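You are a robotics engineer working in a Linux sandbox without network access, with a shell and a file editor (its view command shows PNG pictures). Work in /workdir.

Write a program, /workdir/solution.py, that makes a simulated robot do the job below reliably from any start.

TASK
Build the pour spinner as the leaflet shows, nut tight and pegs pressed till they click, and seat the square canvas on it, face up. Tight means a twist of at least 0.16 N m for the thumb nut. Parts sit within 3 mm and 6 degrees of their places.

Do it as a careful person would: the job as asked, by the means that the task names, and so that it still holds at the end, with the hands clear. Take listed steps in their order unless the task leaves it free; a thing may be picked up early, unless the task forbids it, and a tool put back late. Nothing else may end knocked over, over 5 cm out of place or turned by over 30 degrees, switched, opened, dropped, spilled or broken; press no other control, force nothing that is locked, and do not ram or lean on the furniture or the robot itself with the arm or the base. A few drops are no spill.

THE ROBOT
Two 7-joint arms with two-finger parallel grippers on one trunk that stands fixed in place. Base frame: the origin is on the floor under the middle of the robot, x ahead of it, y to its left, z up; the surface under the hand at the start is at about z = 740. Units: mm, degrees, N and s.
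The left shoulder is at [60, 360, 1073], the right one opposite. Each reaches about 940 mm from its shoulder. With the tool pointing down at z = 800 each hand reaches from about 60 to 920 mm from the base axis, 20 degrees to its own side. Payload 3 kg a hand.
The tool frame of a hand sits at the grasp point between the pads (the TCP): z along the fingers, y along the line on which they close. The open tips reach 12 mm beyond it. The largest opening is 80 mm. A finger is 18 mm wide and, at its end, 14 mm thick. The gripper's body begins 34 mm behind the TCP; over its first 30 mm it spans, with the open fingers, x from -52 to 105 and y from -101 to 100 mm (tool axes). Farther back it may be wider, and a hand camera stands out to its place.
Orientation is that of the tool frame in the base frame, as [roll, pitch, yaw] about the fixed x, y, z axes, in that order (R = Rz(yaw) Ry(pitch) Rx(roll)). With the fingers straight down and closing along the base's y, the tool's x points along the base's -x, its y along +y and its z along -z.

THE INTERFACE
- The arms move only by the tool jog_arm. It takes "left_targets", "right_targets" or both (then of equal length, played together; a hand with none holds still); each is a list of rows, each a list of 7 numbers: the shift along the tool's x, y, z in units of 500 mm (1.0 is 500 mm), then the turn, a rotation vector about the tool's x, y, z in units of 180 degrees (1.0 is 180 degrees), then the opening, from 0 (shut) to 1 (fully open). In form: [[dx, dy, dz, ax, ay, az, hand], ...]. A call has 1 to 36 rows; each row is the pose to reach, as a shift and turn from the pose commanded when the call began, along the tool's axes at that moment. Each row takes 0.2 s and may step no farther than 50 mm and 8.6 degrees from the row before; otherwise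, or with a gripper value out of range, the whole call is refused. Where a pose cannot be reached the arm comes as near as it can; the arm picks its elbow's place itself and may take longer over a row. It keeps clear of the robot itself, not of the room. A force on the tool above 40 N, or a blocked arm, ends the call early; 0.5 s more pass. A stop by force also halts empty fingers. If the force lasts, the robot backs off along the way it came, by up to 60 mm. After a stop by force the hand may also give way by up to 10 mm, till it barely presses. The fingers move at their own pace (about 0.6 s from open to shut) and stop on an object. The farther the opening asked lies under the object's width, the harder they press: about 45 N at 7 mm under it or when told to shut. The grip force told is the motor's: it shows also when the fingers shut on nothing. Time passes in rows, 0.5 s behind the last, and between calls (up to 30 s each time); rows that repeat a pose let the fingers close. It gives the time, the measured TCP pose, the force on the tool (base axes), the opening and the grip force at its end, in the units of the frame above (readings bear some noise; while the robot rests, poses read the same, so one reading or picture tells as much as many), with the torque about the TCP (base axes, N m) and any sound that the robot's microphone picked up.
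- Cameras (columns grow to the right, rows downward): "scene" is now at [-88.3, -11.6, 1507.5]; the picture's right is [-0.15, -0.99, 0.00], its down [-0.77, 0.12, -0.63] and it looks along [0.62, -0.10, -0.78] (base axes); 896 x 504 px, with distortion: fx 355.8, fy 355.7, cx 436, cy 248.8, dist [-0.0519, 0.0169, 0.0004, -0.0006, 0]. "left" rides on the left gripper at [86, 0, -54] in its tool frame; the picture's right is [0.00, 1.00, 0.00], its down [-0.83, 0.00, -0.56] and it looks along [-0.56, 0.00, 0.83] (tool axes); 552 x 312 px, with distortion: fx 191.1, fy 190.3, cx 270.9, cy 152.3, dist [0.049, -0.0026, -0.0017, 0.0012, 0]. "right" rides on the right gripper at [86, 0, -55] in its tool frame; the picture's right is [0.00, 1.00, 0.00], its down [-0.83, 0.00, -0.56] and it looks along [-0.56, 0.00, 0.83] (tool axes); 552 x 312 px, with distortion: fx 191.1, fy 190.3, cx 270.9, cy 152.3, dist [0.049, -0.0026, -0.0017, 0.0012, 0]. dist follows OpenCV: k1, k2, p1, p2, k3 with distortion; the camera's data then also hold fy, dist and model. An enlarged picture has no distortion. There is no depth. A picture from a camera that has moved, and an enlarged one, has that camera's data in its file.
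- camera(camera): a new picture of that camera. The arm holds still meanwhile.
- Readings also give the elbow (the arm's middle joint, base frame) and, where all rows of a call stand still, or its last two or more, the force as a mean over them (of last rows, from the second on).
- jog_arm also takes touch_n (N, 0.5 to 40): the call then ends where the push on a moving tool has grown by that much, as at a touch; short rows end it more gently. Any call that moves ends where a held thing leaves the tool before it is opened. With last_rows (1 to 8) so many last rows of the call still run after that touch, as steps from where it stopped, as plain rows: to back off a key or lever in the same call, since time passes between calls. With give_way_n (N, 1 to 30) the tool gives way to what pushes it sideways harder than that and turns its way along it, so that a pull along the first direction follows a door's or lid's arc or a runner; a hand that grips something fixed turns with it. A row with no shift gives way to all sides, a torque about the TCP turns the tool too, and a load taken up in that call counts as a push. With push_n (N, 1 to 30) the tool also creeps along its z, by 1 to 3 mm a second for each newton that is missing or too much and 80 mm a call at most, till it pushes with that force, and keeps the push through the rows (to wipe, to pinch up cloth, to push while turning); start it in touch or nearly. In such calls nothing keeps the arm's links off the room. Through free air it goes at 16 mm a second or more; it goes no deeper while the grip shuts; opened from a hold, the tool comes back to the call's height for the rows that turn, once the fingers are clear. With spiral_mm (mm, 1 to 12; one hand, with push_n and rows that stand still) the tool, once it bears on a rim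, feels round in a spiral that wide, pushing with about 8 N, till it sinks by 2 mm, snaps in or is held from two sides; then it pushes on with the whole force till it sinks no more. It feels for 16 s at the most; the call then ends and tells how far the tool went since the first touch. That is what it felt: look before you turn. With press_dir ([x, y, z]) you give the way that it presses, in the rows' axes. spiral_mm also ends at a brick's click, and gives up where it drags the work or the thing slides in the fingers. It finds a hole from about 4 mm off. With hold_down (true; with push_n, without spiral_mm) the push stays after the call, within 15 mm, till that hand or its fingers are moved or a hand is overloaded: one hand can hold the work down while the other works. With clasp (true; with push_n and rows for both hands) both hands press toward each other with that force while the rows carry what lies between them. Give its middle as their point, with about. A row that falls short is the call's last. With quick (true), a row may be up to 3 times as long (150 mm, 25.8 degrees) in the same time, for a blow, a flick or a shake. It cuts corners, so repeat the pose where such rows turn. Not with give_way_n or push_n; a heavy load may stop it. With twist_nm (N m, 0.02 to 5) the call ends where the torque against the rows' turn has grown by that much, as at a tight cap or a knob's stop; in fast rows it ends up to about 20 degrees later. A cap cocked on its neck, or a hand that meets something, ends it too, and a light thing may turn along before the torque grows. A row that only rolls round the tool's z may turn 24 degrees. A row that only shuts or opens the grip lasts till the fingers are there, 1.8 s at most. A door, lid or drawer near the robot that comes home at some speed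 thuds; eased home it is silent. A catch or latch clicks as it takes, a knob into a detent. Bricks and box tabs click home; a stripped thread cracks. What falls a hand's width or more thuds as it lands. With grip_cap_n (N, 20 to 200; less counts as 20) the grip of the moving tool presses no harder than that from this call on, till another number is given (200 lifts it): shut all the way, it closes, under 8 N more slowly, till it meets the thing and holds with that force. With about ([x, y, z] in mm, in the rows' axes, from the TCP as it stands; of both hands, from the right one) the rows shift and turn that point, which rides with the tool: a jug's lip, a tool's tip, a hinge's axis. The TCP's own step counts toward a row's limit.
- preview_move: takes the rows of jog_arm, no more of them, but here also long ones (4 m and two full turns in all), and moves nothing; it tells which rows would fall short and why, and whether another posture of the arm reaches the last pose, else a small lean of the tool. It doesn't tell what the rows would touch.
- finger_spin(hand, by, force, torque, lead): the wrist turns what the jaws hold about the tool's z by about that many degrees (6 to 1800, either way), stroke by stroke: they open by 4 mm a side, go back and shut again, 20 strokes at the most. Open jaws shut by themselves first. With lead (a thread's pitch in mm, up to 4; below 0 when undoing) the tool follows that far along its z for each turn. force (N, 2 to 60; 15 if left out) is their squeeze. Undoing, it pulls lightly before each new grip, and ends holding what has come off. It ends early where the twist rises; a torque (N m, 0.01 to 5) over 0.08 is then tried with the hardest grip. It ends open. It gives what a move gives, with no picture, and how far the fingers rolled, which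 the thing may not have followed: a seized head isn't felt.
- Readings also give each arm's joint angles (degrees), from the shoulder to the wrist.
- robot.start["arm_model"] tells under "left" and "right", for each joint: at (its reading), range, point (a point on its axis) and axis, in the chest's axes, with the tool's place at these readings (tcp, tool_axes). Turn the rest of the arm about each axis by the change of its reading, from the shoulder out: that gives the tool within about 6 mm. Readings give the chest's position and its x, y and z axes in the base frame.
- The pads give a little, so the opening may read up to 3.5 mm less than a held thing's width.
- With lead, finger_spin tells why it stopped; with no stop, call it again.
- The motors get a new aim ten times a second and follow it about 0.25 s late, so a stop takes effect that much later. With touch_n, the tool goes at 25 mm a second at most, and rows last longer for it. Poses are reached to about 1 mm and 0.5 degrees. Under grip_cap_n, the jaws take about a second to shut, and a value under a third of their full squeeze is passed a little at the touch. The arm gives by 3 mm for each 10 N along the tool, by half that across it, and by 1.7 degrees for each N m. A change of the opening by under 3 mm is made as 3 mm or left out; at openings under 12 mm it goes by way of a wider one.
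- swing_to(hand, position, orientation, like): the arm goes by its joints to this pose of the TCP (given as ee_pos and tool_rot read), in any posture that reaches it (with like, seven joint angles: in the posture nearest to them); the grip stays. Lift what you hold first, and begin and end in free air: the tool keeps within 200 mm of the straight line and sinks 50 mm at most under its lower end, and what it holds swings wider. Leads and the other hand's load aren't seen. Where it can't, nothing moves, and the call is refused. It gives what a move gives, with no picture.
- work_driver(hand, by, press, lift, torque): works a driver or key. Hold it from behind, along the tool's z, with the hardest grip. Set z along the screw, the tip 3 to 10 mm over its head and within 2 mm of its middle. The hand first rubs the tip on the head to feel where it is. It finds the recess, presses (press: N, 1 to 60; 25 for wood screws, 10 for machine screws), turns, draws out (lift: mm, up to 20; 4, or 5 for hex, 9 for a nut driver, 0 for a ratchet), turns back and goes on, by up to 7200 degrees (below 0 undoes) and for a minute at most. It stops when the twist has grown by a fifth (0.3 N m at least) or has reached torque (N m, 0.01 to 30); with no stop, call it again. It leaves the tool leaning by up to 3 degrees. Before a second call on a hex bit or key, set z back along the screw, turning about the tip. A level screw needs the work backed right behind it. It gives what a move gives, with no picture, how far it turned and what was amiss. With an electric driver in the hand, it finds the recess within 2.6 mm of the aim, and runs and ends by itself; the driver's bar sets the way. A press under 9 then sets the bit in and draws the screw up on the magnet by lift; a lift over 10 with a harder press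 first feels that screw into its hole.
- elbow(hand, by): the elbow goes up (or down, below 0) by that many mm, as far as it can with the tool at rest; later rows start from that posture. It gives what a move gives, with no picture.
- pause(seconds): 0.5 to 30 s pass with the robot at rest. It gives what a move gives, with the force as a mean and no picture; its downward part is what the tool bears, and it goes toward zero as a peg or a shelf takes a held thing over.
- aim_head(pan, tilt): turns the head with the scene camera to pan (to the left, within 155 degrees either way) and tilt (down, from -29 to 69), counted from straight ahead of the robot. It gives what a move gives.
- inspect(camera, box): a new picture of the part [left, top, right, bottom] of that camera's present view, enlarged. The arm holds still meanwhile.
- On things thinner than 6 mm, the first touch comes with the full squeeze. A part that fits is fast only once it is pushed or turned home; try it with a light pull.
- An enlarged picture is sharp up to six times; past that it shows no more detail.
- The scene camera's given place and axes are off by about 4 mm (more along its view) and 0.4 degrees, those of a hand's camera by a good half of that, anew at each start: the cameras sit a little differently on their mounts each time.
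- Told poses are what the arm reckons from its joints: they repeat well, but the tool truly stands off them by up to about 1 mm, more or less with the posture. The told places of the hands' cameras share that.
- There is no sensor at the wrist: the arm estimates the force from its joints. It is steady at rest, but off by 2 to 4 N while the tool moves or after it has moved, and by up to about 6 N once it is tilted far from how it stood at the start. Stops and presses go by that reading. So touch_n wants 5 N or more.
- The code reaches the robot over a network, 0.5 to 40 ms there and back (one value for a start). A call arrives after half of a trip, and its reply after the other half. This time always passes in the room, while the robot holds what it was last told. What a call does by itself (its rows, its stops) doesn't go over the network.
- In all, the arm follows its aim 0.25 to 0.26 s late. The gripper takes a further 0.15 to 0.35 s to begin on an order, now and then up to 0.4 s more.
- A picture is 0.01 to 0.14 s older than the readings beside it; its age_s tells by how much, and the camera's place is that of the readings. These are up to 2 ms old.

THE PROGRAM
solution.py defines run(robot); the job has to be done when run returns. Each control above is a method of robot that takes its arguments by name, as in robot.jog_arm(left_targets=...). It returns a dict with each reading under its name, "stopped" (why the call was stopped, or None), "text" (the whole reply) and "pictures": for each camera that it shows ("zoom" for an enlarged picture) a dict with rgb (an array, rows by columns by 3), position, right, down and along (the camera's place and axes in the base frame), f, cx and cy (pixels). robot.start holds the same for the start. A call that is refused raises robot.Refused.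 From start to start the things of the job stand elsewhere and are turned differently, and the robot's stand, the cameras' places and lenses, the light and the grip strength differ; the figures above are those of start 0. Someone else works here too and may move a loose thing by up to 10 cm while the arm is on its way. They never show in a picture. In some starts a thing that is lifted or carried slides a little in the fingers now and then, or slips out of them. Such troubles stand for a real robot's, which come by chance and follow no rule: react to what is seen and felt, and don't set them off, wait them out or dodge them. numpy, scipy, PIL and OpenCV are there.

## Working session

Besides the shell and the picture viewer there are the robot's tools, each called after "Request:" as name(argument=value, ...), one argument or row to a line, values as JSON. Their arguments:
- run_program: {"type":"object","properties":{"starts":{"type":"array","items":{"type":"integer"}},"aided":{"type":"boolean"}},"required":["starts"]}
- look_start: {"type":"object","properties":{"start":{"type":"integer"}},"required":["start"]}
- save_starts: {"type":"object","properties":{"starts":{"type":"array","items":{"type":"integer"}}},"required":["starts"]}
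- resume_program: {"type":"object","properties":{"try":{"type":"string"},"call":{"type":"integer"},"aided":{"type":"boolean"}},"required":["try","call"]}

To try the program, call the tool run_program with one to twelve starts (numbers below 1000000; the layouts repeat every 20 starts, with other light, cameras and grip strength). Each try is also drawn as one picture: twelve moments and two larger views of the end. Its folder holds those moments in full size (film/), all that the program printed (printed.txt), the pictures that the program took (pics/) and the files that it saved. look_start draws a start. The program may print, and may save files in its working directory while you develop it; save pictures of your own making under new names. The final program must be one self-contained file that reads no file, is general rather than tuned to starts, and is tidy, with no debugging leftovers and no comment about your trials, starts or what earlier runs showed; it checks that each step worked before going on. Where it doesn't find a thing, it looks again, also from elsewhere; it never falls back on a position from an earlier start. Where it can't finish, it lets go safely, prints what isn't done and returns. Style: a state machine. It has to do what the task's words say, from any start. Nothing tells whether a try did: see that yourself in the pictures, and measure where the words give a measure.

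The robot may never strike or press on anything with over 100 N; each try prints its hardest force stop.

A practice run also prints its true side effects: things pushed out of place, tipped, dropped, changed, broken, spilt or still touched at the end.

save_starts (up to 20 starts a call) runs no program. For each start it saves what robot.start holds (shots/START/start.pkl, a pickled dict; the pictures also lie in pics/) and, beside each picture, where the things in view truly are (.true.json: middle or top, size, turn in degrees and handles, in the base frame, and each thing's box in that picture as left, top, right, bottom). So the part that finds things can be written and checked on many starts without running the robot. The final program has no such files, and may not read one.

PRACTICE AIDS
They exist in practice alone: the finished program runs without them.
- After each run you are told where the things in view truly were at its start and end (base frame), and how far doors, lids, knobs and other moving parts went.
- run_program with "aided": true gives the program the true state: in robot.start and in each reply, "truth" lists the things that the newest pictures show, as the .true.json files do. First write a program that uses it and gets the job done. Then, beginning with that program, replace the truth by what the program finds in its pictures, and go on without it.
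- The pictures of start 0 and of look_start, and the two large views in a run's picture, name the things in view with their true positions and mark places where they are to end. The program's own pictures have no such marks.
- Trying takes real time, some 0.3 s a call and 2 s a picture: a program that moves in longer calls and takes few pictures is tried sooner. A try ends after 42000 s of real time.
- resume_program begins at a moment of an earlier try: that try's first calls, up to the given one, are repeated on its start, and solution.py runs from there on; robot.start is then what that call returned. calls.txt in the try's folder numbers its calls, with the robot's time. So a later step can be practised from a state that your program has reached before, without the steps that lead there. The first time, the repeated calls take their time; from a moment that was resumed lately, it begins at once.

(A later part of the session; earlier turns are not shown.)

```bash
cd /workdir && cat src/30_kin.py src/40_view.py src/45_fit.py
```

```text
# ------------------------------------------------------------------ kinematics

STRETCHED_ELBOW, TURNED_WRIST = 32.0, 115.0


class Chain:
    """The joints of one arm, from the robot's arm model."""

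    def __init__(self, model, chest):
        self.zero = vec(*model["at"])
        self.low, self.high = np.array(model["range"], float).T
        self.points = chest(model["point"])
        self.axes = unit(model["axis"]) @ chest.R.T
        self.tool = chest @ Pose(model["tcp"], turn(turn_of(np.array(model["tool_axes"]).T)))
        self.shoulder = self.points[0]

    def forward(self, q):
        """The tool's pose, and a point and the axis of each joint."""
        R, p = np.eye(3), np.zeros(3)
        points, axes = np.empty((7, 3)), np.empty((7, 3))
        for k, (point, axis) in enumerate(zip(self.points, self.axes)):
            points[k], axes[k] = R @ point + p, R @ axis
            R = R @ turn(axis * (q[k] - self.zero[k]))
            p = points[k] - R @ point
        return Pose(p, R) @ self.tool, points, axes

    def slack(self, q):
        """Degrees left to the nearest joint end, to a stretched elbow or to a wrist that turns over."""
        return float(min((q - self.low).min(), (self.high - q).min(), q[3] - STRETCHED_ELBOW, TURNED_WRIST - abs(q[4])))

    def easy_yaw(self, point):
        """The yaw of the hand, over a point, that leaves its last joint in the middle of its range."""
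        return bearing(point - self.shoulder) + np.sign(self.axes[6, 2]) * (self.low[6] + self.high[6]) / 2

    def attitude(self, pose):
        """The hand's yaw, counted as its last joint can take it, and its lean as a rotation vector."""
        lean, easy = turn_onto(-UP, pose.R[:, 2]), self.easy_yaw(pose.p)
        return easy + wrap(hand_yaw(pose) - easy), turn_of(lean)

    def sweep(self, start, goal, step=30.0, swing=7.5):
        """Poses along a straight move that turns the way in which the wrist can."""
        (yaw, lean), (last_yaw, last_lean) = self.attitude(start), self.attitude(goal)
        count = max(1, norm(goal.p - start.p) / step, math.hypot(last_yaw - yaw, norm(last_lean - lean)) / swing)
        return [Pose(start.p + (goal.p - start.p) * share,
                     turn(lean + (last_lean - lean) * share) @ fingers_down(yaw + (last_yaw - yaw) * share))
                for share in np.linspace(0, 1, math.ceil(count) + 1)]

    def solve(self, pose, q, rounds=30):
        """The posture near q that reaches the pose, or None."""
        q = np.array(q, float)
        for _ in range(rounds):
            tool, points, axes = self.forward(q)
            spin = cv2.Rodrigues(pose.R @ tool.R.T)[0].ravel()
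            error = np.concatenate([(pose.p - tool.p) / 300, spin])
            if norm(error) < 1e-3:
                return q
            J = np.vstack([np.cross(axes, tool.p - points).T / 300, axes.T])
            step = np.degrees(J.T @ np.linalg.solve(J @ J.T + 1e-3 * np.eye(6), error))
            q = np.clip(q + step * min(1, 20 / np.abs(step).max()), self.low, self.high)
        return None

    def follow(self, q, *goals):
        """The postures along moves from goal to goal, or None where one falls short."""
        postures = [q]
        for start, goal in zip((self.forward(q)[0],) + goals, goals):
            for pose in self.sweep(start, goal, 80, 18)[1:]:
                postures.append(self.solve(pose, postures[-1], 12))
                if postures[-1] is None:
                    return None
        return postures[1:]

# ------------------------------------------------------------------ pictures

COLOURS = {
    "bench": lambda green, red, light: (np.abs(green) < 0.055) & (red > -0.13) & (red < 0.2),
    "base": lambda green, red, light: (green < -0.055) & (np.abs(red) < 0.35) & (light < -0.3),
    "ring": lambda green, red, light: (abs(green + 0.135) < 0.085) & (abs(red - 0.155) < 0.145) & (light > -0.55),
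    "hub": lambda green, red, light: (abs(green + 0.155) < 0.095) & (abs(red + 0.075) < 0.125) & (light > -0.55),
    "blue arm": lambda green, red, light: red < -0.55,
    "orange arm": lambda green, red, light: (red > 0.75) & (green > -0.28 * red) & (green < 0.06 * red),
    "nut": lambda green, red, light: (red > 0.4) & (green > 0.07 * red),
    "peg": lambda green, red, light: (red > 0.45) & (green < -0.33 * red),
    "canvas": lambda green, red, light: (green < -0.055) & (np.abs(red - 0.1) < 0.15) & (light > -0.25),
}


def camera_pose(picture):
    axes = np.column_stack([picture["right"], picture["down"], picture["along"]])
    return Pose(picture["position"], turn(turn_of(axes)))


class View:
    """A picture with its camera; cover is a shape, in the base frame, that blocks part of the sight."""

    def __init__(self, picture, pose=None, bench_tint=None, cover=None):
        self.picture = picture
        self.rgb = np.asarray(picture["rgb"])
        self.height, self.width = self.rgb.shape[:2]
        self.pose = pose or camera_pose(picture)
        self.bench_tint = bench_tint
        self.cover = cover or Shape()
        self.masks = {}

    def project(self, points):
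        q = self.pose.inv()(points)
        depth = np.maximum(q[..., 2], 1e-3)
        x, y = (q[..., 0] / depth).clip(-2.5, 2.5), (q[..., 1] / depth).clip(-2.5, 2.5)
        if self.picture.get("dist") is not None:
            k1, k2, p1, p2, k3 = self.picture["dist"]
            r2 = np.minimum(x * x + y * y, 4)
            gain = 1 + r2 * (k1 + r2 * (k2 + r2 * k3))
            x, y = (x * gain + 2 * p1 * x * y + p2 * (r2 + 2 * x * x),
                    y * gain + p1 * (r2 + 2 * y * y) + 2 * p2 * x * y)
        f = self.picture["f"]
        return np.stack([x * f + self.picture["cx"], y * self.picture.get("fy", f) + self.picture["cy"]], -1)

    def inside(self, uv, border=2):
        u, v = uv[..., 0], uv[..., 1]
        return (u >= border) & (v >= border) & (u < self.width - 1 - border) & (v < self.height - 1 - border)

    def scale(self, point):
        """Pixels per mm at a point."""
        return self.picture["f"] / max(self.pose.inv()(point)[2], 20)

    def box(self, points, margin):
        """The box to enlarge so as to show the points with a margin in mm."""
        uv = self.project(points).clip(0, (self.width, self.height))
        size = vec(self.width, self.height)
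        extent = np.ptp(uv, axis=0) + 2 * margin * self.scale(np.mean(points, axis=0))
        half = size * np.clip((extent / size).max(), 1 / 6, 0.95) / 2
        middle = np.clip((uv.min(0) + uv.max(0)) / 2, half, size - half)
        return [int(value) for value in (*(middle - half), *(middle + half))]

    @staticmethod
    def sample(image, uv):
        return cv2.remap(image, uv.astype(np.float32), None, cv2.INTER_LINEAR, borderMode=cv2.BORDER_REPLICATE)

    @cached_property
    def smooth(self):
        return cv2.GaussianBlur(self.rgb.astype(np.float32), (0, 0), 0.9)

    @cached_property
    def grain(self):
        """The change of colour per pixel below which an edge is taken for noise."""
        slope = np.linalg.norm(self.smooth[::3, 2:] - self.smooth[::3, :-2], axis=2) / 2
        return max(1.5, 2.0 * float(np.median(slope)))

    @cached_property
    def tint(self):
        """Per pixel: green against magenta, red against blue, and the log of the brightness."""
        r, g, b = np.moveaxis(np.log(self.smooth + 8), -1, 0)
        return np.dstack([g - (r + b) / 2, r - b, (r + g + b) / 3])

    def mask(self, kind):
        """The pixels that have the colour of a kind of thing, judged against the bench's colour."""
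        if kind not in self.masks:
            self.masks[kind] = np.uint8(COLOURS[kind](*np.moveaxis(self.tint - self.bench_tint, -1, 0)))
        return self.masks[kind]

    def on_plane(self, uv, z):
        """Where the ray through a pixel meets the height z."""
        f = self.picture["f"]
        lens = np.array([[f, 0, self.picture["cx"]], [0, self.picture.get("fy", f), self.picture["cy"]], [0, 0, 1]])
        dist = self.picture.get("dist")
        x, y = cv2.undistortPoints(vec(*uv)[None, None], lens, None if dist is None else vec(*dist)).ravel()
        ray = self.pose.R @ vec(x, y, 1)
        return self.pose.p + ray * (z - self.pose.p[2]) / min(ray[2], -1e-3)

    def plan(self, image, points):
        """The image laid out over a grid of points, and which of them the picture covers."""
        uv = self.project(points)
        return self.sample(image.astype(np.float32), uv), self.inside(uv)

    def silhouette(self, shape, pose, corner, zoom, size):
        """The shape's filled outline in a window of the picture."""
        image = np.zeros((size, size), np.uint8)
        uv = np.round((self.project(pose(shape.corners)) - corner) * zoom * 16).astype(np.int32)
        for hull in np.split(uv, np.cumsum([len(corners) for corners in shape.hulls])[:-1]):
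            cv2.fillConvexPoly(image, cv2.convexHull(hull), 1, shift=4)
        return image


# ------------------------------------------------------------------ fitting shapes to pictures

Fit = namedtuple("Fit", "pose score")

# How far a fit may stray from its guess: mm along and degrees about three axes.
ON_SUPPORT = (20, 20, 0.3, 0.01, 0.01, 20)
ROUND_ON_SUPPORT = (20, 20, 0.3, 0.01, 0.01, 0.01)
ANYWHERE = (20, 20, 20, 20, 20, 20)
UNTURNED = (20, 20, 20, 0.01, 0.01, 0.01)
ON_PIN = (0.5, 0.5, 5, 1, 1, 10)


def match_edges(shape, pose, view, reach):
    """Pairs the shape's visible edges with edges in the picture, within reach mm.

    Gives for each sample its place, the direction across the edge, the pixels
    per mm, the miss in pixels and whether an edge was found at all.
    """
    points, tangents = shape.outline(pose.inv()(view.pose.p))
    points, tangents = pose(points), tangents @ pose.R.T
    shown = view.inside(view.project(points), 4) & ~view.cover.hides(points, view.pose.p, -0.8)
    points, tangents = points[shown], tangents[shown]
    if not len(points):
        return points, points, np.zeros(0), np.zeros(0), np.zeros(0, bool)
    uv = view.project(points)
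    along = unit(view.project(points + 0.05 * tangents) - uv)
    normal = along[:, ::-1] * (-1, 1)
    across = unit(np.cross(points - view.pose.p, tangents))
    scale = np.sum((view.project(points + 0.05 * across) - uv) * normal, axis=1) / 0.05

    span = max(3, round(reach * float(np.median(np.abs(scale)))))
    steps = np.arange(-span - 2, span + 3)
    lines = uv[:, None] + steps[None, :, None] * normal[:, None]
    profile = sum(view.sample(view.smooth, lines + slide * along[:, None]) for slide in (-2, 0, 2)) / 3
    slope = np.linalg.norm(profile[:, 2:] - profile[:, :-2], axis=2) / 2
    before, here, after = slope[:, :-2], slope[:, 1:-1], slope[:, 2:]
    peak = (here >= before) & (here > after) & (here > view.grain)
    offset = steps[2:-2] + 0.5 * (before - after) / np.minimum(before - 2 * here + after, -1e-6)
    merit = peak * np.sqrt(here) * np.exp(-1.5 * (steps[2:-2] / span) ** 2)
    best = np.arange(len(points)), merit.argmax(1)
    return points, across, scale, offset[best], peak[best]


def refine(shape, guess, views, freedom, axes=np.eye(3), reach=3.0):
    """Moves a guessed pose till the shape's edges lie on those of the pictures.

    The score is the share of its visible edges that then do.
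    """
    pose, strayed, stiffness = guess, np.zeros(6), 1 / vec(*freedom) ** 2
    for reach in [reach] + list(np.geomspace(reach, 0.4, 6)):
        points, across, scale, miss, found = map(
            np.concatenate, zip(*(match_edges(shape, pose, view, reach) for view in views)))
        if found.sum() < 20:
            return Fit(guess, 0.0)
        pivot = pose(shape.middle)
        J = np.hstack([across @ axes, np.radians(np.cross(points - pivot, across) @ axes)]) * scale[:, None]
        J, miss, scale = J[found], miss[found], np.abs(scale[found])
        step = np.zeros(6)
        for _ in range(6):
            weight = 1 / (1 + ((miss - J @ step) / np.maximum(reach * scale / 3, 1)) ** 2) ** 2
            weight /= (3 + reach * scale) ** 2
            step = np.linalg.solve(J.T @ (J * weight[:, None]) + np.diag(stiffness),
                                   J.T @ (weight * miss) - stiffness * strayed)
        strayed += step
        pose = pose.turned(turn(axes @ step[3:]), pivot).shifted(axes @ step[:3])
    return Fit(pose, float(np.sum(np.abs(miss - J @ step) < np.maximum(0.35 * scale, 1.2)) / len(found)))


def best_fit(fits):
    return max(fits, key=lambda fit: fit.score, default=Fit(None, 0.0))


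def colour_share(view, kind, pose):
    """The share of a part's visible bulk that shows in the part's colour."""
    points = pose(SHAPES[kind].cloud)
    uv = view.project(points[~view.cover.hides(points, view.pose.p, -0.8)])
    columns, rows = np.round(uv[view.inside(uv)]).astype(int).T
    side = 2 * round(view.scale(pose.p)) + 3
    return float(cv2.dilate(view.mask(kind), np.ones((side, side)))[rows, columns].sum() / max(len(rows), 10))


def resting_turns(kind):
    """The ways in which a part can lie on a flat top."""
    flips = {
        "ring": [((0, 0, 0), 1), ((0, 90, 0), 180)],
        "nut": [((0, 0, 0), 1), ((0, 90, 0), 180)],
        "peg": [((0, 0, 0), 1), ((0, 90, 0), 360), ((0, 138, 0), 360)],
        "hub": [((0, 0, 0), 90), ((0, 90, 0), 360), ((0, 180, 0), 90)],
    }.get(kind, [((0, 0, 0), 180), ((90, 0, 0), 360), ((133, 0, 0), 360)])
    step = 4 if kind.endswith("arm") else 10
    return [[turn(UP * yaw) @ turn(flip) for yaw in range(0, period, step)] for flip, period in flips]


def centroid(mask):
    return vec(columns.mean(), rows.mean()) if len(rows) else vec(*mask.shape) / 2


def guess_from_blob(view, kind, blob, support):
    """Resting poses whose outlines cover a blob best, as fits scored by their overlap."""
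    shape, size = SHAPES[kind], 96
    middle = centroid(blob)
    zoom = size / (2.4 * np.linalg.norm(np.argwhere(blob)[:, ::-1] - middle, axis=1).max())
    corner = middle - size / 2 / zoom
    window = cv2.warpAffine(blob, np.array([[zoom, 0, -corner[0] * zoom], [0, zoom, -corner[1] * zoom]]), (size, size))
    guesses = []
    for turns in resting_turns(kind):
        height = support - ((shape.corners - shape.middle) @ turns[0][2]).min()
        fits = []
        for R in turns:
            aim = middle
            for _ in range(2):
                pose = Pose(view.on_plane(aim, height) - R @ shape.middle, R)
                drawn = view.silhouette(shape, pose, corner, zoom, size)
                aim = aim + (size / 2 - centroid(drawn)) / zoom
            fits.append(Fit(pose, np.sum(drawn & window) / max(np.sum(drawn | window), 1)))
        guesses += [fit for k, fit in enumerate(fits)
                    if fit.score >= max(fits[k - 1].score, fits[(k + 1) % len(fits)].score)]
    return sorted(guesses, key=lambda fit: -fit.score)[:6]


def find_parts(view, kind, support, wanted):
    """All parts of a kind that lie on the height support in a picture, at places that wanted accepts."""
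    shape = SHAPES[kind]
    extent = np.sort(np.ptp(shape.corners, axis=0))
    scale = view.scale(view.on_plane((view.width / 2, view.height / 2), support))
    mask = view.mask(kind)
    for operation, mm in ((cv2.MORPH_CLOSE, 1.0), (cv2.MORPH_OPEN, 1.5)):
        side = 2 * max(1, round(mm * scale)) + 1
        mask = cv2.morphologyEx(mask, operation, cv2.getStructuringElement(cv2.MORPH_ELLIPSE, (side, side)))
    found = []
    for contour in cv2.findContours(mask, cv2.RETR_EXTERNAL, cv2.CHAIN_APPROX_SIMPLE)[0]:
        place = view.on_plane(contour[:, 0].mean(0), support + extent[0] / 2)
        area = cv2.contourArea(contour) / view.scale(place) ** 2
        if not (wanted(place) and 0.4 * extent[0] < area / extent[2] < 2.5 * extent[1]):
            continue
        guesses = guess_from_blob(view, kind, cv2.drawContours(np.zeros_like(mask), [contour], 0, 1, -1), support)
        fits = []
        for guess in guesses:
            if guess.score > max(0.6, guesses[0].score - 0.12):
                fit = refine(shape, guess.pose, [view], ON_SUPPORT)
                fits.append(Fit(fit.pose, (fit.score + guess.score) / 2))
        found.append(best_fit(fits))
    return sorted((fit for fit in found if fit.score > 0.6), key=lambda fit: -fit.score)


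PLAN_START, PLAN_END, PLAN_CELL = vec(200, -760), vec(1100, 560), 4.0


def plan_grid(z, cell=PLAN_CELL):
    """Points over the part of the bench that the arms work on."""
    x, y = np.meshgrid(*(np.arange(start, end, cell) for start, end in zip(PLAN_START, PLAN_END)), indexing="ij")
    return np.dstack([x, y, np.full(x.shape, float(z))])


def match_footprint(inner, outer, grid, depth, yaws):
    """Where a flat footprint is best filled by the plan inner and bordered by the plan outer.

    depth(x, y) tells how far outside the footprint a point lies.
    """
    x, y = np.mgrid[-60:61, -60:61] * PLAN_CELL
    fits = []
    for yaw in yaws:
        cosine, sine, _ = heading(yaw)
        outside = depth(x * cosine + y * sine, y * cosine - x * sine)
        core, rim = ((outside > low) & (outside < high) for low, high in ((-30, 0), (0, 14)))
        score = sum(cv2.filter2D(image, -1, kernel / kernel.sum(), borderType=cv2.BORDER_CONSTANT)
                    for image, kernel in ((inner, core), (outer, rim))) / 2
        fits.append(Fit(level(grid.reshape(-1, 3)[score.argmax()], yaw), float(score.max())))
    return best_fit(fits)


def find_flat(view, kind, foot):
    """The base or the canvas in a wide picture, standing on the height foot."""
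    top, depth, yaws = {
        "base": (DISC_RIM, lambda x, y: np.hypot(x, y) - 71, [0]),
        "canvas": (CANVAS_THICKNESS, lambda x, y: np.maximum(abs(x), abs(y)) - CANVAS_HALF - 2, range(-45, 45, 3)),
    }[kind]
    grid = plan_grid(foot + top / 2)
    inner, outer = (np.multiply(*view.plan(view.mask(name), grid)) for name in (kind, "bench"))
    match = match_footprint(inner, outer, grid, depth, yaws)
    fit = best_fit(refine(SHAPES[kind], match.pose.at_height(foot).shifted((*by, 0)), [view], ON_SUPPORT, reach=6)
                   for by in product((-8, 0, 8), repeat=2))
    return Fit(fit.pose, match.score)


def carve_heights(views, bench):
    """Over each cell of the plan, the lowest height at which some picture sees through to the bench."""
    grid = plan_grid(bench)
    heights = np.full(grid.shape[:2], 270.0, np.float32)
    for view in views:
        bare = cv2.morphologyEx(view.mask("bench"), cv2.MORPH_OPEN, np.ones((3, 3), np.uint8))
        for height in range(0, 270, 6):
            free, shown = view.plan(bare, grid + UP * height)
            heights[shown & (free > 0.5) & (heights > height)] = height
    return heights


def find_leaflet(heights, base):
    """The leaflet that stands behind the base, from the bench that it hides."""
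    grid = plan_grid(base.p[2])
    behind = (grid[..., 0] > base.p[0] + 100) & (grid[..., 0] < base.p[0] + 260)
    behind &= np.abs(grid[..., 1] - base.p[1]) < 340
    hidden, bare = (np.float32(behind & cells) for cells in (heights > 0, heights == 0))
    return match_footprint(hidden, bare, grid, lambda x, y: np.where(x < 50, np.maximum(-x, abs(y) - 210), 99),
                           range(-10, 11))
```

```bash
cd /workdir && cat src/50_arm.py src/55_bench.py src/58_plan.py
```

```text
# ------------------------------------------------------------------ the robot

BENCH_GUESS, WIDE_OPEN = 740.0, 80.0


class Trouble(Exception):
    """A step did not work out."""


class Eye:
    """A camera. It learns the bench's colour from its first wide picture."""

    def __init__(self, robot, name):
        self.robot, self.name = robot, name
        self.lens = robot.start["pictures"][name]
        self.bench_tint = None

    def look_wide(self):
        self.lens = self.robot.camera(camera=self.name)["pictures"][self.name]
        view = self.view_of(self.lens)
        if self.bench_tint is None:
            tints, shown = view.plan(view.tint, plan_grid(BENCH_GUESS)[25:125, 70:270])
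            self.bench_tint = view.bench_tint = np.median(tints[shown], axis=0)
        return view

    def look_at(self, points, margin):
        box = View(self.lens, self.camera).box(points, margin)
        return self.view_of(self.robot.inspect(camera=self.name, box=box)["pictures"]["zoom"])


class Head(Eye):
    def __init__(self, robot):
        super().__init__(robot, "scene")
        self.correction = Pose()

    @property
    def camera(self):
        return self.correction @ camera_pose(self.lens)

    def view_of(self, picture):
        return View(picture, self.correction @ camera_pose(picture), self.bench_tint)

    def agree(self, seen, known):
        """Corrects the camera's place by a thing whose pose a hand has measured."""
        self.correction = known @ seen.inv() @ self.correction


class Arm(Eye):
    """One arm with its gripper and camera. Its aim is the pose last commanded, its pose the one measured."""

    def __init__(self, robot, name):
        super().__init__(robot, name)
        chest = Pose(robot.start["chest position"], turn(turn_of(np.transpose(robot.start["chest axes"]))))
        self.chain = Chain(robot.start["arm_model"][name], chest)
        self.held_width, self.heard = None, ""
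        self.read(robot.start)
        self.aim, self.opening = self.pose, WIDE_OPEN
        self.mount = self.pose.inv() @ camera_pose(self.lens)
        self.calibrated = False
        self.parking = Pose(self.chain.shoulder * (1, 1.4, 1) + (330, 0, 0), fingers_down(0))

    def read(self, reply):
        position, angles, force, moment, joints, self.width = (
            reply[f"{self.name}_{key}"] for key in ("ee_pos", "tool_rot", "ft_force", "moment", "joint angles", "width"))
        self.pose = Pose(position, Rotation.from_euler("xyz", angles, degrees=True).as_matrix())
        self.force, self.moment, self.joints = vec(*force), vec(*moment), vec(*joints)
        self.stopped, self.fell_short = reply["stopped"], "out of reach" in reply["text"]
        self.heard += reply["text"]

    def command(self, control, **arguments):
        """Runs one of the robot's own routines on this arm."""
        self.read(getattr(self.robot, control)(hand=self.name, **arguments))
        self.aim = self.pose

    def jog(self, poses, openings=None, **options):
        openings = [self.opening] * len(poses) if openings is None else openings
        steps = [self.aim.inv() @ pose for pose in poses]
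        rows = [[float(value) for value in (*step.p / 500, *turn_of(step.R) / 180, opening / WIDE_OPEN)]
                for step, opening in zip(steps, openings)]
        self.read(self.robot.jog_arm(**{f"{self.name}_targets": rows}, **options))
        self.aim = self.pose if self.stopped or self.fell_short else poses[-1]
        self.opening = openings[-1]
        if self.held_width and self.width < self.held_width - 8:
            self.held_width = None
            raise Trouble("the part slipped out of the fingers")

    def follow(self, path, step, swing=8.0, **options):
        """Goes straight through poses, step mm or swing degrees a row, till the end or a stop."""
        poses = [self.aim]
        for pose in path:
            last = poses[-1]
            distance, angle = last.gap(pose)
            count = max(1, math.ceil(max(distance / step, angle / swing)))
            poses += [last.toward(pose, k / count) for k in range(1, count + 1)]
        batch = []
        for pose, following in zip(poses[1:], poses[2:] + [None]):
            batch.append(pose)
            if following is None or len(batch) == 36 or self.aim.gap(following)[1] > 120:
                self.jog(batch, **options)
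                batch = []
                if self.stopped:
                    break

    def move(self, *path, step=40.0):
        self.follow(path, step)
        if self.stopped or self.pose.gap(path[-1])[0] > 10:
            raise Trouble(f"the {self.name} arm did not get through: {self.stopped or 'out of reach'}")

    def feel(self, *path, step=3.0, force=6):
        """Moves gently till it touches something. Tells how far from the end that was."""
        self.follow(path, step, swing=2.0, touch_n=force)
        return self.pose.gap(path[-1])[0]

    def home_in(self, pose, point, tolerance):
        """Comes straight down onto a pose. The joints stick, so a miss at a point of the tool takes a new approach."""
        aim = pose
        self.move(aim.raised(6), step=10)
        for _ in range(4):
            self.jog([aim.raised(rise) for rise in (6, 6, 5, 4, 3, 2, 1, 0, 0)])
            miss = (pose(point) - self.pose(point)) * (1, 1, 0)
            if norm(miss) < tolerance:
                break
            aim = aim.shifted(0.8 * miss)

    def rub(self, radius):
        """Bears lightly on a rim and circles outward, so that the held part catches in its hole."""
        start = self.aim.raised(-1.5)
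        self.jog([start.shifted(radius * share * heading(1200 * share)) for share in np.linspace(0, 1, 36)])
        self.jog([Pose(self.pose.p, start.R)])

    def grip(self, width):
        self.jog([self.aim], [0])
        if not -5 < self.width - width < 3:
            raise Trouble("the fingers did not close on the part")
        self.held_width = self.width

    def open(self, opening, rows=1):
        openings = np.linspace(min(self.width, opening), opening, rows + 1)[1:]
        self.held_width = None
        self.jog([self.aim] * rows, openings)

    def settle(self):
        """Comes to rest in free air, where the measured pose tells what is commanded."""
        self.read(self.robot.pause(seconds=0.5))
        distance, angle = self.aim.gap(self.pose)
        self.aim = self.aim.toward(self.pose, 1.0 if distance > 1.5 or angle > 0.6 else 0.6)

    def straighten(self):
        """High over the bench: returns to the arm's natural posture if it has drifted from it."""
        natural = self.chain.follow(self.chain.zero, self.aim)
        if natural and np.abs(natural[-1] - self.joints).max() > 25:
            self.command("swing_to", position=self.aim.p.tolist(), like=natural[-1].tolist(),
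                         orientation=Rotation.from_matrix(self.aim.R).as_euler("xyz", degrees=True).tolist())

    @property
    def camera(self):
        return self.pose @ self.mount

    def view_of(self, picture):
        self.pose = Pose(self.pose.p, camera_pose(picture).R @ self.mount.R.T)
        fingers = Shape()
        for box in finger_boxes(self.width):
            fingers.block(*box, edges="")
        return View(picture, self.camera, self.bench_tint, Shape().add(fingers, self.pose))

    def calibrate(self):
        """Corrects the camera's place on the hand by where it sees the finger pads."""
        pads = pads_shape(self.width)
        view = View(self.look_at(self.pose(pads.points), 10).picture, self.mount)
        fit = refine(pads, Pose(), [view], UNTURNED, reach=4)
        if fit.score < 0.9:
            fit = best_fit(refine(pads, Pose(guess), [view], UNTURNED) for guess in product((-5, 0, 5), repeat=3))
        if fit.score > 0.8:
            self.mount, self.calibrated = fit.pose.inv() @ self.mount, True


# ------------------------------------------------------------------ what stands on the bench

TERRAIN_CELL = PLAN_CELL / 2

# What it costs a plan to have no more than so many mm of room round the hand.
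ROOM_COSTS = {22: 0.0, 14: 0.5, 8: 2.0, 4: 6.0, 2: 14.0}


class Thing:
    def __init__(self, kind, pose):
        self.kind, self.shape, self.pose = kind, SHAPES[kind], pose

    @property
    def middle(self):
        return self.pose(self.shape.middle)


def cells_of(points):
    last = (PLAN_END - PLAN_START) / TERRAIN_CELL - 1
    return np.clip(np.round((points[:, :2] - PLAN_START) / TERRAIN_CELL), 0, last).astype(np.int32)


def widen(heights, margin):
    side = 2 * round(margin / TERRAIN_CELL) + 1
    return cv2.dilate(heights, cv2.getStructuringElement(cv2.MORPH_ELLIPSE, (side, side)))


def heights_with(heights, things):
    for thing in things:
        for corners in map(thing.pose, thing.shape.hulls):
            outline = cv2.convexHull(np.ascontiguousarray(cells_of(corners)[:, ::-1]))
            heights = np.maximum(heights, cv2.fillConvexPoly(np.zeros_like(heights), outline, corners[:, 2].max()))
    return heights


class Terrain:
    """A map of the heights to keep above."""

    def __init__(self, heights):
        self.widened = {0: heights}

    def lift(self, points, margin):
        """How far the points must rise to be over all that lies within margin mm of them."""
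        if margin not in self.widened:
            self.widened[margin] = widen(self.widened[0], margin)
        return float((self.widened[margin][tuple(cells_of(points).T)] - points[:, 2]).max())

    def crowding(self, points):
        return next((cost for margin, cost in ROOM_COSTS.items() if self.lift(points, margin) <= 0), math.inf)


class Bench:
    """The base, the parts fitted to it, the loose parts and all else that is in the way."""

    def __init__(self, base):
        self.base = Thing("base", base)
        self.z = base.p[2]
        self.grid = plan_grid(self.z, TERRAIN_CELL)
        self.clutter = np.float32(self.grid[..., 2])
        self.fixtures, self.fitted, self.loose = [self.base], [], []

    def set_clutter(self, carved, leaflet):
        """Keeps those carved heights that no known thing accounts for, and adds the leaflet's slope."""
        heights = cv2.resize(carved, self.clutter.shape[::-1], interpolation=cv2.INTER_NEAREST)
        known = widen(heights_with(np.zeros_like(heights), self.fixtures + self.loose), 14) > 0
        heights[self.grid[..., 0] < self.base.pose.p[0] - 270] = 0
        count, labels = cv2.connectedComponents(np.uint8(heights > 0))
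        explained, unexplained = (np.bincount(labels[(heights > 20) & cells], minlength=count)
                                  for cells in (known, ~known))
        foreign = unexplained > np.maximum(40, 0.3 * explained)
        heights = np.where(foreign[labels] & ~known, np.maximum(heights, 25), 0)
        depth, across, _ = np.moveaxis(leaflet.inv()(self.grid), -1, 0)
        heights[(depth > -12) & (np.abs(across) < LEAFLET_HALF_WIDTH + 20)] = 0
        board = (depth > -3) & (np.abs(across) < LEAFLET_HALF_WIDTH + 6)
        heights[board] = np.minimum(12 + depth[board] / math.tan(math.radians(LEAFLET_LEAN)), 270)
        self.clutter = np.float32(self.z + heights)

    def rotor(self):
        """The fitted parts as one shape in the base's frame."""
        shape = Shape()
        for thing in self.fitted:
            shape.add(thing.shape, self.base.pose.inv() @ thing.pose)
        return shape

    def spin(self, degrees):
        for thing in self.fitted:
            thing.pose = thing.pose.turned(turn(UP * degrees), self.base.pose.p)

    def terrain(self, without=None, also=()):
        things = [thing for thing in self.fixtures + self.fitted + self.loose if thing is not without]
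        return Terrain(heights_with(self.clutter, things + list(also)))

    def free_spots(self, terrain, shoulder):
        """The roomiest places, clear of the spinner, at a handy distance from a shoulder."""
        from_base, from_shoulder = (np.linalg.norm((self.grid - point)[..., :2], axis=2)
                                    for point in (self.base.pose.p, shoulder))
        free = (terrain.widened[0] < self.z + 1) & (from_base > 125)
        merit = np.minimum(cv2.distanceTransform(np.uint8(free), cv2.DIST_L2, 3) * TERRAIN_CELL, 85)
        merit -= 0.12 * np.abs(from_shoulder - 540) + 0.06 * from_base
        ahead = self.grid[..., 0] - self.base.pose.p[0]
        merit[(ahead < -290) | (ahead > 60)] = -math.inf
        spots = []
        for _ in range(7):
            spots.append(self.grid.reshape(-1, 3)[merit.argmax()])
            merit[np.linalg.norm(self.grid - spots[-1], axis=2) < 70] = -math.inf
        return spots


# ------------------------------------------------------------------ choosing grasps

# A way to take a part. Release is where to set it down again, or None if it can be fitted as it is held.
Plan = namedtuple("Plan", "cost arm grasp width release")

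HOVER, PAD_MIDDLE, JAW_PLAY, SHALLOW_GRASP = 55.0, 3.0, 11.0, 5.5
CAMERA_DOWN, CAMERA_UP = -32, 47
PITCHES = (0, -12, 12, -24, 24, CAMERA_DOWN, 38, CAMERA_UP)
GRIP_HEIGHTS = {"ring": 6.0, "nut": 7.0, "hub": 12.0, "peg": 11.0, "blue arm": 8.0, "orange arm": 8.0}
SELF_RIGHTING = 21.0
DETOUR_COST, HELPER_COST = 10.0, 3.0


def holds(part):
    """Where the pads can close on a part: a cost, the point, the hand's yaw and the part's width there."""
    pose, width, point = part.pose, WIDTHS[part.kind], part.pose(UP * GRIP_HEIGHTS[part.kind])
    if part.kind.endswith("arm"):
        return [(cost, point + side * offset * pose.R[:, 0], bearing(side * pose.R[:, 0]), width)
                for side in (1, -1) for offset, cost in ((40, 0), (52, 1), (66, 3), (-40, 3), (-60, 5))]
    if pose.tilt > 45 and pose.tilt < 160:
        axis, length = bearing(pose.R[:, 2]), float(np.ptp(part.shape.corners[:, 2]))
        return ([(0, point, axis + spin, width) for spin in (0, 180)]
                + [(4, part.middle, axis + spin, length) for spin in (90, 270)])
    return [(0, point, pose.yaw + spin, width) for spin in range(0, 360, 90 if part.kind == "hub" else 15)]


def clear_of_bench(tool, opening, z):
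    return tool.raised(max(0.0, z + 1.8 - tool(hand_cloud(opening))[:, 2].min()))


def twist_cost(arm, start, goal):
    yaw = arm.chain.attitude(goal)[0]
    return max(0.0, abs(yaw - arm.chain.easy_yaw(goal.p)) - 90) / 30 + abs(yaw - arm.chain.attitude(start)[0]) / 120


def reach_cost(arm, joints, tool, terrain):
    """What it costs to come down to a pose from a posture, and the posture that the arm then has."""
    postures = arm.chain.follow(joints, tool.raised(HOVER), tool)
    if postures is None:
        return math.inf, None
    _, points, axes = arm.chain.forward(postures[-1])
    wrist = points[5] + np.outer((-70, 0, 70), axes[5])
    slack = min(map(arm.chain.slack, postures[len(postures) // 3:]))
    if slack < 3 or max(terrain.lift(wrist - 62 * UP, 22), terrain.lift(wrist - 35 * UP, 56)) > 0:
        return math.inf, None
    return max(0.0, 20 - slack) / 4, postures[-1]


def cheapest(options, finish):
    """The best of options, each led by a cost to which finish(option) may only add."""
    best = None
    for option in sorted(options, key=lambda option: option[0]):
        if option[0] >= (math.inf if best is None else best[0] - 0.3):
            break
        finished = finish(option)
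        if finished[0] < (math.inf if best is None else best[0]):
            best = finished
    return best


class Planner:
    """Chooses how to take one part, and where to set it down if it cannot be fitted straight away."""

    def __init__(self, bench, part, fitter, also=()):
        self.bench, self.part, self.fitter = bench, part, fitter
        self.terrain = bench.terrain(part, also)

    @cached_property
    def spots(self):
        return self.bench.free_spots(self.terrain, self.fitter.chain.shoulder)

    def righting_pitch(self, grip):
        """The pitch of the hand at which a held part comes to stand upright, if there is one."""
        def tilt(pitch):
            return (Pose(R=fingers_down(0) @ turn((0, pitch, 0))) @ grip).tilt
        pitch = min(range(CAMERA_DOWN, CAMERA_UP + 1), key=tilt)
        return pitch if tilt(pitch) < SELF_RIGHTING else None

    def release(self, arm, joints, grasp, grip, width):
        """The cost of the best pose for setting the held part down, and that pose."""
        pitch, options = self.righting_pitch(grip), []
        held = grasp if pitch is None else Pose(R=fingers_down(0) @ turn((0, pitch, 0)))
        body = np.vstack([hand_cloud(width + 2 * JAW_PLAY), grip(self.part.shape.cloud)])
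        for spin in range(0, 360, 20):
            tool = held.turned(turn(UP * spin))
            part = tool @ grip
            foot = vec(*part(self.part.shape.middle)[:2], part(self.part.shape.corners)[:, 2].min() - 0.3)
            tool = clear_of_bench(tool.shifted(-foot), width, 0)
            for rank, spot in enumerate(self.spots):
                pose = tool.shifted(spot)
                cost = 0.4 * rank + self.terrain.crowding(pose(body)) + twist_cost(arm, grasp, pose)
                if pitch is None:
                    off = wrap(bearing(part.R[:, 2]) - bearing(self.fitter.chain.shoulder - spot))
                    cost += max(0.0, abs(off) - 40) / 10
                options.append((cost, pose))
        best = cheapest(options, lambda option: (option[0] + reach_cost(arm, joints, option[1], self.terrain)[0],
                                                 option[1]))
        return best or (math.inf, None)

    def grasps(self):
        """The poses in which the hand has room to take the part: a cost, the pose, its pitch and the width."""
        for (cost, point, yaw, width), pitch in product(holds(self.part), PITCHES):
            R = fingers_down(yaw) @ turn((0, pitch, 0))
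            deep = clear_of_bench(Pose(point - PAD_MIDDLE * R[:, 2], R), width, self.bench.z)
            crowding, rise = min((self.terrain.crowding(deep.raised(rise)(hand_cloud(width + JAW_PLAY))) + rise, rise)
                                 for rise in (0, SHALLOW_GRASP))
            if crowding < math.inf:
                yield cost + crowding, deep.raised(rise), pitch, width

    def plan(self, arms, shift=False):
        """The best plan, or None. With shift, the part is set down elsewhere in any case."""
        options, upright = [], self.part.pose.tilt < 4
        for (cost, grasp, pitch, width), arm in product(self.grasps(), arms):
            cost += twist_cost(arm, arm.aim, grasp) + HELPER_COST * (arm is not self.fitter)
            direct = upright and pitch == 0 and arm is self.fitter and not shift
            if not upright and self.righting_pitch(grasp.inv() @ self.part.pose) is not None:
                cost += min(pitch - CAMERA_DOWN, CAMERA_UP - pitch) / 6
            elif not direct:
                cost += DETOUR_COST + abs(pitch) / 20
            options.append((cost, arm, grasp, width, direct))
        return cheapest(options, self.finish)

    def finish(self, option):
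        cost, arm, grasp, width, direct = option
        strain, joints = reach_cost(arm, arm.joints, grasp, self.terrain)
        if direct or joints is None:
            return Plan(cost + strain, arm, grasp, width, None)
        further, release = self.release(arm, joints, grasp, grasp.inv() @ self.part.pose, width)
        return Plan(cost + strain + max(0.0, further - 2), arm, grasp, width, release)


# The canvas is pinched at one edge, with one finger under it. EDGE_GRIP is the hand in the canvas's frame.
EDGE_GRIP = Pose((11 - CANVAS_HALF, 9, CANVAS_THICKNESS / 2), np.array([[0.0, 0, 1], [1, 0, 0], [0, 1, 0]]))
PEG_RIM = STUD_REACH / math.sqrt(2) + 12

Scoop = namedtuple("Scoop", "beside under pinch")


def scoop(canvas, pivot, terrain):
    """The hand beside the canvas's edge, with its lower finger under it, and pinching it.

    The hand is too deep to lie level with the canvas. So it dips as far as it has to, and
    the pinched canvas is tipped up about the line, pivot mm beyond its middle, on which it rests.
    """
    def dipped(pose, about, opening, sideways):
        for angle in np.arange(3, 45, 0.5):
            hand = pose.turned(turn(angle * canvas.R[:, 1]), canvas(about))
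            if all(terrain.lift(hand.shifted(by)(hand_cloud(opening)), 2) < -2.5 for by in (0, sideways)):
                return hand
        raise Trouble("there is no room for the hand at the canvas")

    flat, back, gap = canvas @ EDGE_GRIP, -32 * heading(canvas.yaw), 4.0
    under = dipped(flat.raised((WIDE_OPEN - CANVAS_THICKNESS) / 2 - gap), (5 - CANVAS_HALF, 0, -gap), WIDE_OPEN, back)
    return Scoop(under.shifted(back), under, dipped(flat, (pivot, 0, 0), CANVAS_THICKNESS, 0))
```

```bash
cd /workdir && sed -n 1,330p src/70_job.py
```

```text
# ------------------------------------------------------------------ the job

STEPS = ("ring", "hub", "blue arm", "orange arm", "nut", "peg", "peg", "peg", "peg", "canvas")

# The hand's yaw for fitting each part, which lays the cross out as the leaflet shows it.
FITTING_YAWS = {"ring": 45, "hub": 45, "blue arm": -45, "orange arm": 45, "nut": 135}

PALM_DEPTH, THREAD_PITCH, NUT_TORQUE, PEG_PRESS = 34.0, 1.25, 0.27, 33
AIM_SPREAD = (0, 0, -0.4, 0.4, 0, -0.8, 0.8)
GOOD_FIT = {"hub": 0.7, "canvas": 0.7}
MOVES_PER_STEP = 60


class State(Enum):
    SURVEY = auto()
    NEXT_STEP = auto()
    SEARCH = auto()
    APPROACH = auto()
    GRASP = auto()
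    SET_DOWN = auto()
    OFFER = auto()
    INSERT = auto()
    SCREW_DOWN = auto()
    PRESS_HOME = auto()
    LET_GO = auto()
    CHECK = auto()
    TAKE_CANVAS = auto()
    SEAT_CANVAS = auto()
    CHECK_CANVAS = auto()
    RECOVER = auto()
    FINISH = auto()
    DONE = auto()


def convincing(kind, fit):
    return fit.score > GOOD_FIT.get(kind, 0.75)


class Builder:
    """The state machine. Each state is the method of the same name, and returns the state to go on with."""

    def __init__(self, robot):
        self.robot = robot
        self.head, self.fitter, self.helper = Head(robot), Arm(robot, "right"), Arm(robot, "left")
        self.arms, self.arm = (self.fitter, self.helper), self.fitter
        self.bench = self.part = self.plan = self.grip = self.seat = None
        self.step, self.moves, self.misses, self.trouble = 0, 0, 0, None
        self.shifted = []

    def run(self, state=State.SURVEY):
        while state is not State.DONE:
            self.moves += 1
            if self.moves > MOVES_PER_STEP:
                state = State.FINISH
            try:
                state = getattr(self, state.name.lower())()
            except (Trouble, self.robot.Refused) as trouble:
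                self.trouble = trouble
                state = State.DONE if state is State.FINISH else State.RECOVER

    # -------------------------------------------------------------- moving about

    def travel(self, goal, opening=None):
        """Takes the working arm to a pose, over all that stands on the bench."""
        arm = self.arm
        arm.opening = arm.opening if opening is None else opening
        body = hand_cloud(round(max(arm.width, arm.opening)))
        if arm.held_width:
            body = np.vstack([body, self.grip(self.part.shape.cloud)])
        terrain = self.bench.terrain(self.part if arm.held_width else None)
        path = arm.chain.sweep(arm.aim, goal, 22 if arm.held_width else 36)
        needed = vec(*(pose.p[2] + max(0.0, terrain.lift(pose(body), 22) + 14) for pose in path))
        needed = np.max([needed, np.append(needed[1:], 0), np.append(0, needed[:-1])], axis=0)
        heights = np.minimum(np.maximum.accumulate(needed), np.maximum.accumulate(needed[::-1])[::-1])
        arm.move(*map(Pose.at_height, path, heights), goal, step=28 if arm.held_width else 45)
        arm.settle()

    def park(self):
        self.travel(self.arm.parking)
        self.arm.straighten()

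    def use(self, arm):
        if arm is not self.arm:
            self.park()
            self.arm = arm

    def withdraw(self, height=HOVER):
        self.arm.move(self.arm.aim.raised(height), step=20)

    # -------------------------------------------------------------- looking

    def look_at(self, points, margin):
        """An enlarged picture by the working hand, which knows what the other parts hide."""
        view = self.arm.look_at(points, margin)
        for thing in self.bench.fitted:
            view.cover.add(thing.shape, thing.pose, edges=False)
        return view

    def vantages(self, base):
        """High places from which the hands overlook the bench."""
        places = ((self.helper, -120, 330, 0), (self.helper, 40, 260, -60), (self.fitter, -60, -250, 0),
                  (self.fitter, -20, 0, 20))
        for arm, ahead, left, yaw in places:
            out = (base + (ahead, left, 0) - arm.chain.shoulder) * (1, 1, 0)
            place = arm.chain.shoulder + unit(out) * min(norm(out), 680)
            yield arm, Pose(place, fingers_down(yaw) @ turn((0, 20, 0))).at_height(base[2] + 320)

    def overlook(self, base):
        """From parking: wide pictures by both hands. The fitter stays over the base."""
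        views = []
        for arm, pose in self.vantages(base):
            if arm is not self.arm:
                self.arm.move(self.arm.parking)
                self.arm = arm
            arm.opening = WIDE_OPEN / 2
            arm.move(pose)
            arm.settle()
            if not arm.calibrated:
                arm.calibrate()
            views.append(arm.look_wide())
        return views

    def work_area(self):
        corners = [self.bench.base.pose.p + (ahead, left, 0) for ahead in (-380, 200) for left in (-430, 380)]
        return self.head.look_at(np.array(corners), 0)

    def take_stock(self, views):
        """Lists the loose parts anew; later pictures make up for what the first does not show."""
        base, loose = self.bench.base.pose.p, [thing for thing in self.bench.loose if thing.kind == "canvas"]
        for kind, count in Counter(STEPS[self.step:-1]).items():
            found = []
            for view in views:
                if len(found) < count:
                    for fit in find_parts(view, kind, self.bench.z, lambda p: p[0] < base[0] + 200):
                        thing = Thing(kind, fit.pose)
                        if all(norm(thing.middle - other.middle) > 18 for other in found + self.bench.fitted):
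                            found.append(thing)
            loose += found[:count]
        self.bench.loose = loose

    def locate(self, part):
        """The exact pose of a part that should lie under the hand, or None."""
        view = self.look_at(part.pose(part.shape.corners), 18)
        fit = refine(part.shape, part.pose, [view], ON_SUPPORT, reach=6)
        if fit.score > 0.8 and colour_share(view, part.kind, fit.pose) > 0.8:
            return fit.pose
        return best_fit(find_parts(view, part.kind, self.bench.z, lambda p: norm(p - part.middle) < 25)).pose

    def measure_base(self):
        base, views = self.bench.base, []
        for yaw in (0, 90):
            self.travel(Pose(base.pose.p + UP * 130, fingers_down(yaw)))
            views.append(self.arm.look_at(base.pose(base.shape.corners), 10))
            base.pose = refine(base.shape, base.pose, views, ROUND_ON_SUPPORT, reach=6).pose
            views.append(self.arm.look_at(base.pose([UP * 60, UP * SPINDLE_TOP]), 12))
        fit = refine(base.shape, base.pose, views, UNTURNED)
        if fit.score < 0.5:
            raise Trouble("the base does not show clearly")
        return fit.pose

    def measure_cross(self):
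        """Follows the fitted parts round, as far as they have turned on the spindle."""
        rotor, axis = self.bench.rotor(), self.bench.base.pose
        view = self.arm.look_at(axis(rotor.corners), 10)
        if self.arm.held_width:
            view.cover.add(self.part.shape, self.arm.pose @ self.grip, edges=False)
        fit = refine(rotor, axis, [view], ON_PIN)
        if fit.score < 0.6:
            fit = best_fit(refine(rotor, level(axis.p, yaw), [view], ON_PIN, reach=6) for yaw in range(-90, 90, 6))
        if fit.score < 0.5:
            raise Trouble("the spinner does not show clearly")
        self.bench.spin(fit.pose.yaw)

    def measure_grip(self, view):
        """Sees how the part sits in the fingers now, for it may have slid. Tells whether it shows clearly."""
        tool = self.arm.pose

        def fit_from(along, down, pitch, freedom):
            guess = tool @ Pose((along, 0, down), turn((0, pitch, 0))) @ self.grip
            return refine(self.part.shape, guess, [view], freedom, tool.R)

        fit = fit_from(0, 0, 0, (5, 0.5, 0.05, 0.05, 0.05, 0.3))
        if fit.score < 0.85:
            slid = best_fit(fit_from(*guess, (9, 0.5, 9, 0.3, 15, 0.3))
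                            for guess in product((-7, 0, 7), (0, 5), (-15, 0, 15)))
            fit = slid if slid.score > fit.score + 0.08 else fit
        self.grip = tool.inv() @ fit.pose
        view.cover.add(self.part.shape, fit.pose, edges=False)
        return convincing(self.part.kind, fit)

    def measure_pin(self, view):
        """Moves the seat onto the spindle or stud as it shows beside the held part."""
        carriers = [thing for thing in self.bench.fitted if thing.kind.endswith("arm") and self.part.kind == "peg"]
        carrier = min(carriers or [self.bench.base], key=lambda thing: abs(thing.pose.inv()(self.seat.p)[1]))
        for thing in self.bench.fitted:
            if thing is not carrier:
                view.cover.add(thing.shape, thing.pose, edges=False)
        fit = refine(carrier.shape, carrier.pose, [view], (2, 2, 0.02, 0.02, 0.02, 0.02), reach=2)
        if fit.score > 0.6:
            self.seat = fit.pose @ carrier.pose.inv() @ self.seat

    # -------------------------------------------------------------- states: finding and taking

    def survey(self):
        for arm in self.arms:
            arm.move(arm.aim.at_height(arm.parking.p[2]), arm.parking)
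        for pan in (None, -25, 10):
            if pan is not None:
                self.robot.aim_head(pan=pan, tilt=48)
            wide = self.head.look_wide()
            seen = find_flat(wide, "base", BENCH_GUESS)
            if seen.score > 0.7:
                break
        else:
            raise Trouble("the base is not to be seen")
        views = self.overlook(seen.pose.p)
        self.bench = Bench(level(refine(SHAPES["base"], seen.pose, views[-1:], ROUND_ON_SUPPORT, reach=20).pose.p))
        try:
            base = level(self.measure_base().p)
        finally:
            self.bench = None
        self.head.agree(level(seen.pose.p), base)
        self.bench = bench = Bench(base)
        self.park()
        views.insert(0, self.work_area())
        canvas = find_flat(views[0], "canvas", bench.z + REST_TOP).pose
        canvas = refine(SHAPES["canvas"], canvas, views, ON_SUPPORT, reach=6).pose
        bench.loose.append(Thing("canvas", canvas))
        bench.fixtures.append(Thing("rest", canvas.at_height(bench.z)))
        self.take_stock(views)
        heights = carve_heights(views, bench.z)
        leaflet = refine(SHAPES["leaflet"], find_leaflet(heights, base).pose, views, ON_SUPPORT, reach=10)
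        bench.set_clutter(heights, leaflet.pose)
        return State.NEXT_STEP

    def in_the_way(self):
        """Small parts that the finished cross would keep the hand from."""
        base = self.bench.base.pose.p
        cross = [Thing("blue arm", level(base + UP * SEATS["canvas"], yaw)) for yaw in (45, -45)]
        return [part for part in self.bench.loose
                if part.kind in ("nut", "peg") and part not in self.shifted and norm(part.middle - base) < 215
                and all(cost > 1 for cost, *_ in Planner(self.bench, part, self.fitter, cross).grasps())]

    def next_step(self):
        if self.step == len(STEPS):
            return State.FINISH
        kind = STEPS[self.step]
        parts = (kind == "blue arm" and self.in_the_way()) or [part for part in self.bench.loose if part.kind == kind]
        if not parts:
            return State.SEARCH
        if kind == "canvas":
            self.part = parts[0]
            return State.TAKE_CANVAS
        self.part = min(parts, key=lambda part: (part.pose.tilt > 4, (self.choose(part) or [math.inf])[0]))
        return State.APPROACH

    def search(self):
        self.park()
        self.take_stock([self.work_area()])
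        if not any(part.kind == STEPS[self.step] for part in self.bench.loose):
            self.take_stock(self.overlook(self.bench.base.pose.p))
            self.moves += 15
        return State.NEXT_STEP

    def choose(self, part):
        return Planner(self.bench, part, self.fitter).plan(self.arms, shift=part.kind != STEPS[self.step])

    def approach(self):
        plan = self.choose(self.part)
        if plan is None:
            self.shifted.append(self.part)
            return State.SEARCH if self.part.kind == STEPS[self.step] else State.NEXT_STEP
        self.use(plan.arm)
        self.travel(plan.grasp.raised(HOVER), plan.width + JAW_PLAY)
        pose = self.locate(self.part)
        if pose is None:
            return State.SEARCH
        self.part.pose = pose
        self.plan = self.choose(self.part)
        if self.plan and self.plan.arm is self.arm and max(self.plan.grasp.gap(plan.grasp)) < 20:
            return State.GRASP
        return State.APPROACH

    def grasp(self):
        arm, grasp = self.arm, self.plan.grasp
        arm.opening = self.plan.width + JAW_PLAY
        arm.move(grasp.raised(HOVER), grasp.raised(32), step=15)
        if arm.feel(grasp, step=5, force=8) > 3:
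            raise Trouble("the fingers met something on their way down")
        arm.grip(self.plan.width)
        self.grip = Pose(arm.pose.p, grasp.R).inv() @ self.part.pose
        self.withdraw()
        return State.OFFER if self.plan.release is None else State.SET_DOWN

    def set_down(self):
        arm, part = self.arm, self.part
        release = Planner(self.bench, part, self.fitter).release(arm, arm.joints, arm.aim, self.grip, round(arm.width))[1]
        if release is None:
            raise Trouble("there is no room to set the part down")
        self.travel(release.raised(32))
        arm.feel(release, step=5)
        part.pose = arm.pose @ self.grip
        arm.open(round(arm.width) + 2 * JAW_PLAY, rows=3)
        if part.pose.tilt < 30:
            part.pose = level(part.pose.p, part.pose.yaw).at_height(self.bench.z)
        self.withdraw()
        self.shifted.append(part)
        return State.NEXT_STEP

    # -------------------------------------------------------------- states: fitting

    def seat_for(self, kind):
        """Where the next part of a kind belongs, turned as the hand is to hold it."""
        base, fitted = self.bench.base.pose.p + UP * SEATS[kind], self.bench.fitted
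        drift = next((wrap(thing.pose.yaw - FITTING_YAWS[thing.kind], period)
                      for name, period in (("blue arm", 180), ("hub", 90)) for thing in fitted if thing.kind == name), 0)
        if kind == "canvas":
            return level(base, 90 + wrap(drift, 90))
        if kind != "peg":
            return level(base, FITTING_YAWS[kind] + (kind != "nut") * drift)
        studs = [level(base + STUD_REACH * heading(yaw + drift), wrap(yaw + drift - 90, 180) + 90)
                 for yaw in (45, 135, 225, 315)]
        return next(stud for stud in studs if all(norm(stud.p - thing.pose.p) > 20 for thing in fitted))

    def holding_at(self, height):
        """The hand's pose that holds the part square over its seat, with its underside at a height over the bench."""
        tool = self.seat.at_height(self.bench.z + height) @ self.grip.inv()
        spin = wrap(self.seat.yaw - hand_yaw(tool))
        if self.part.kind in ("hub", "blue arm", "orange arm"):
```

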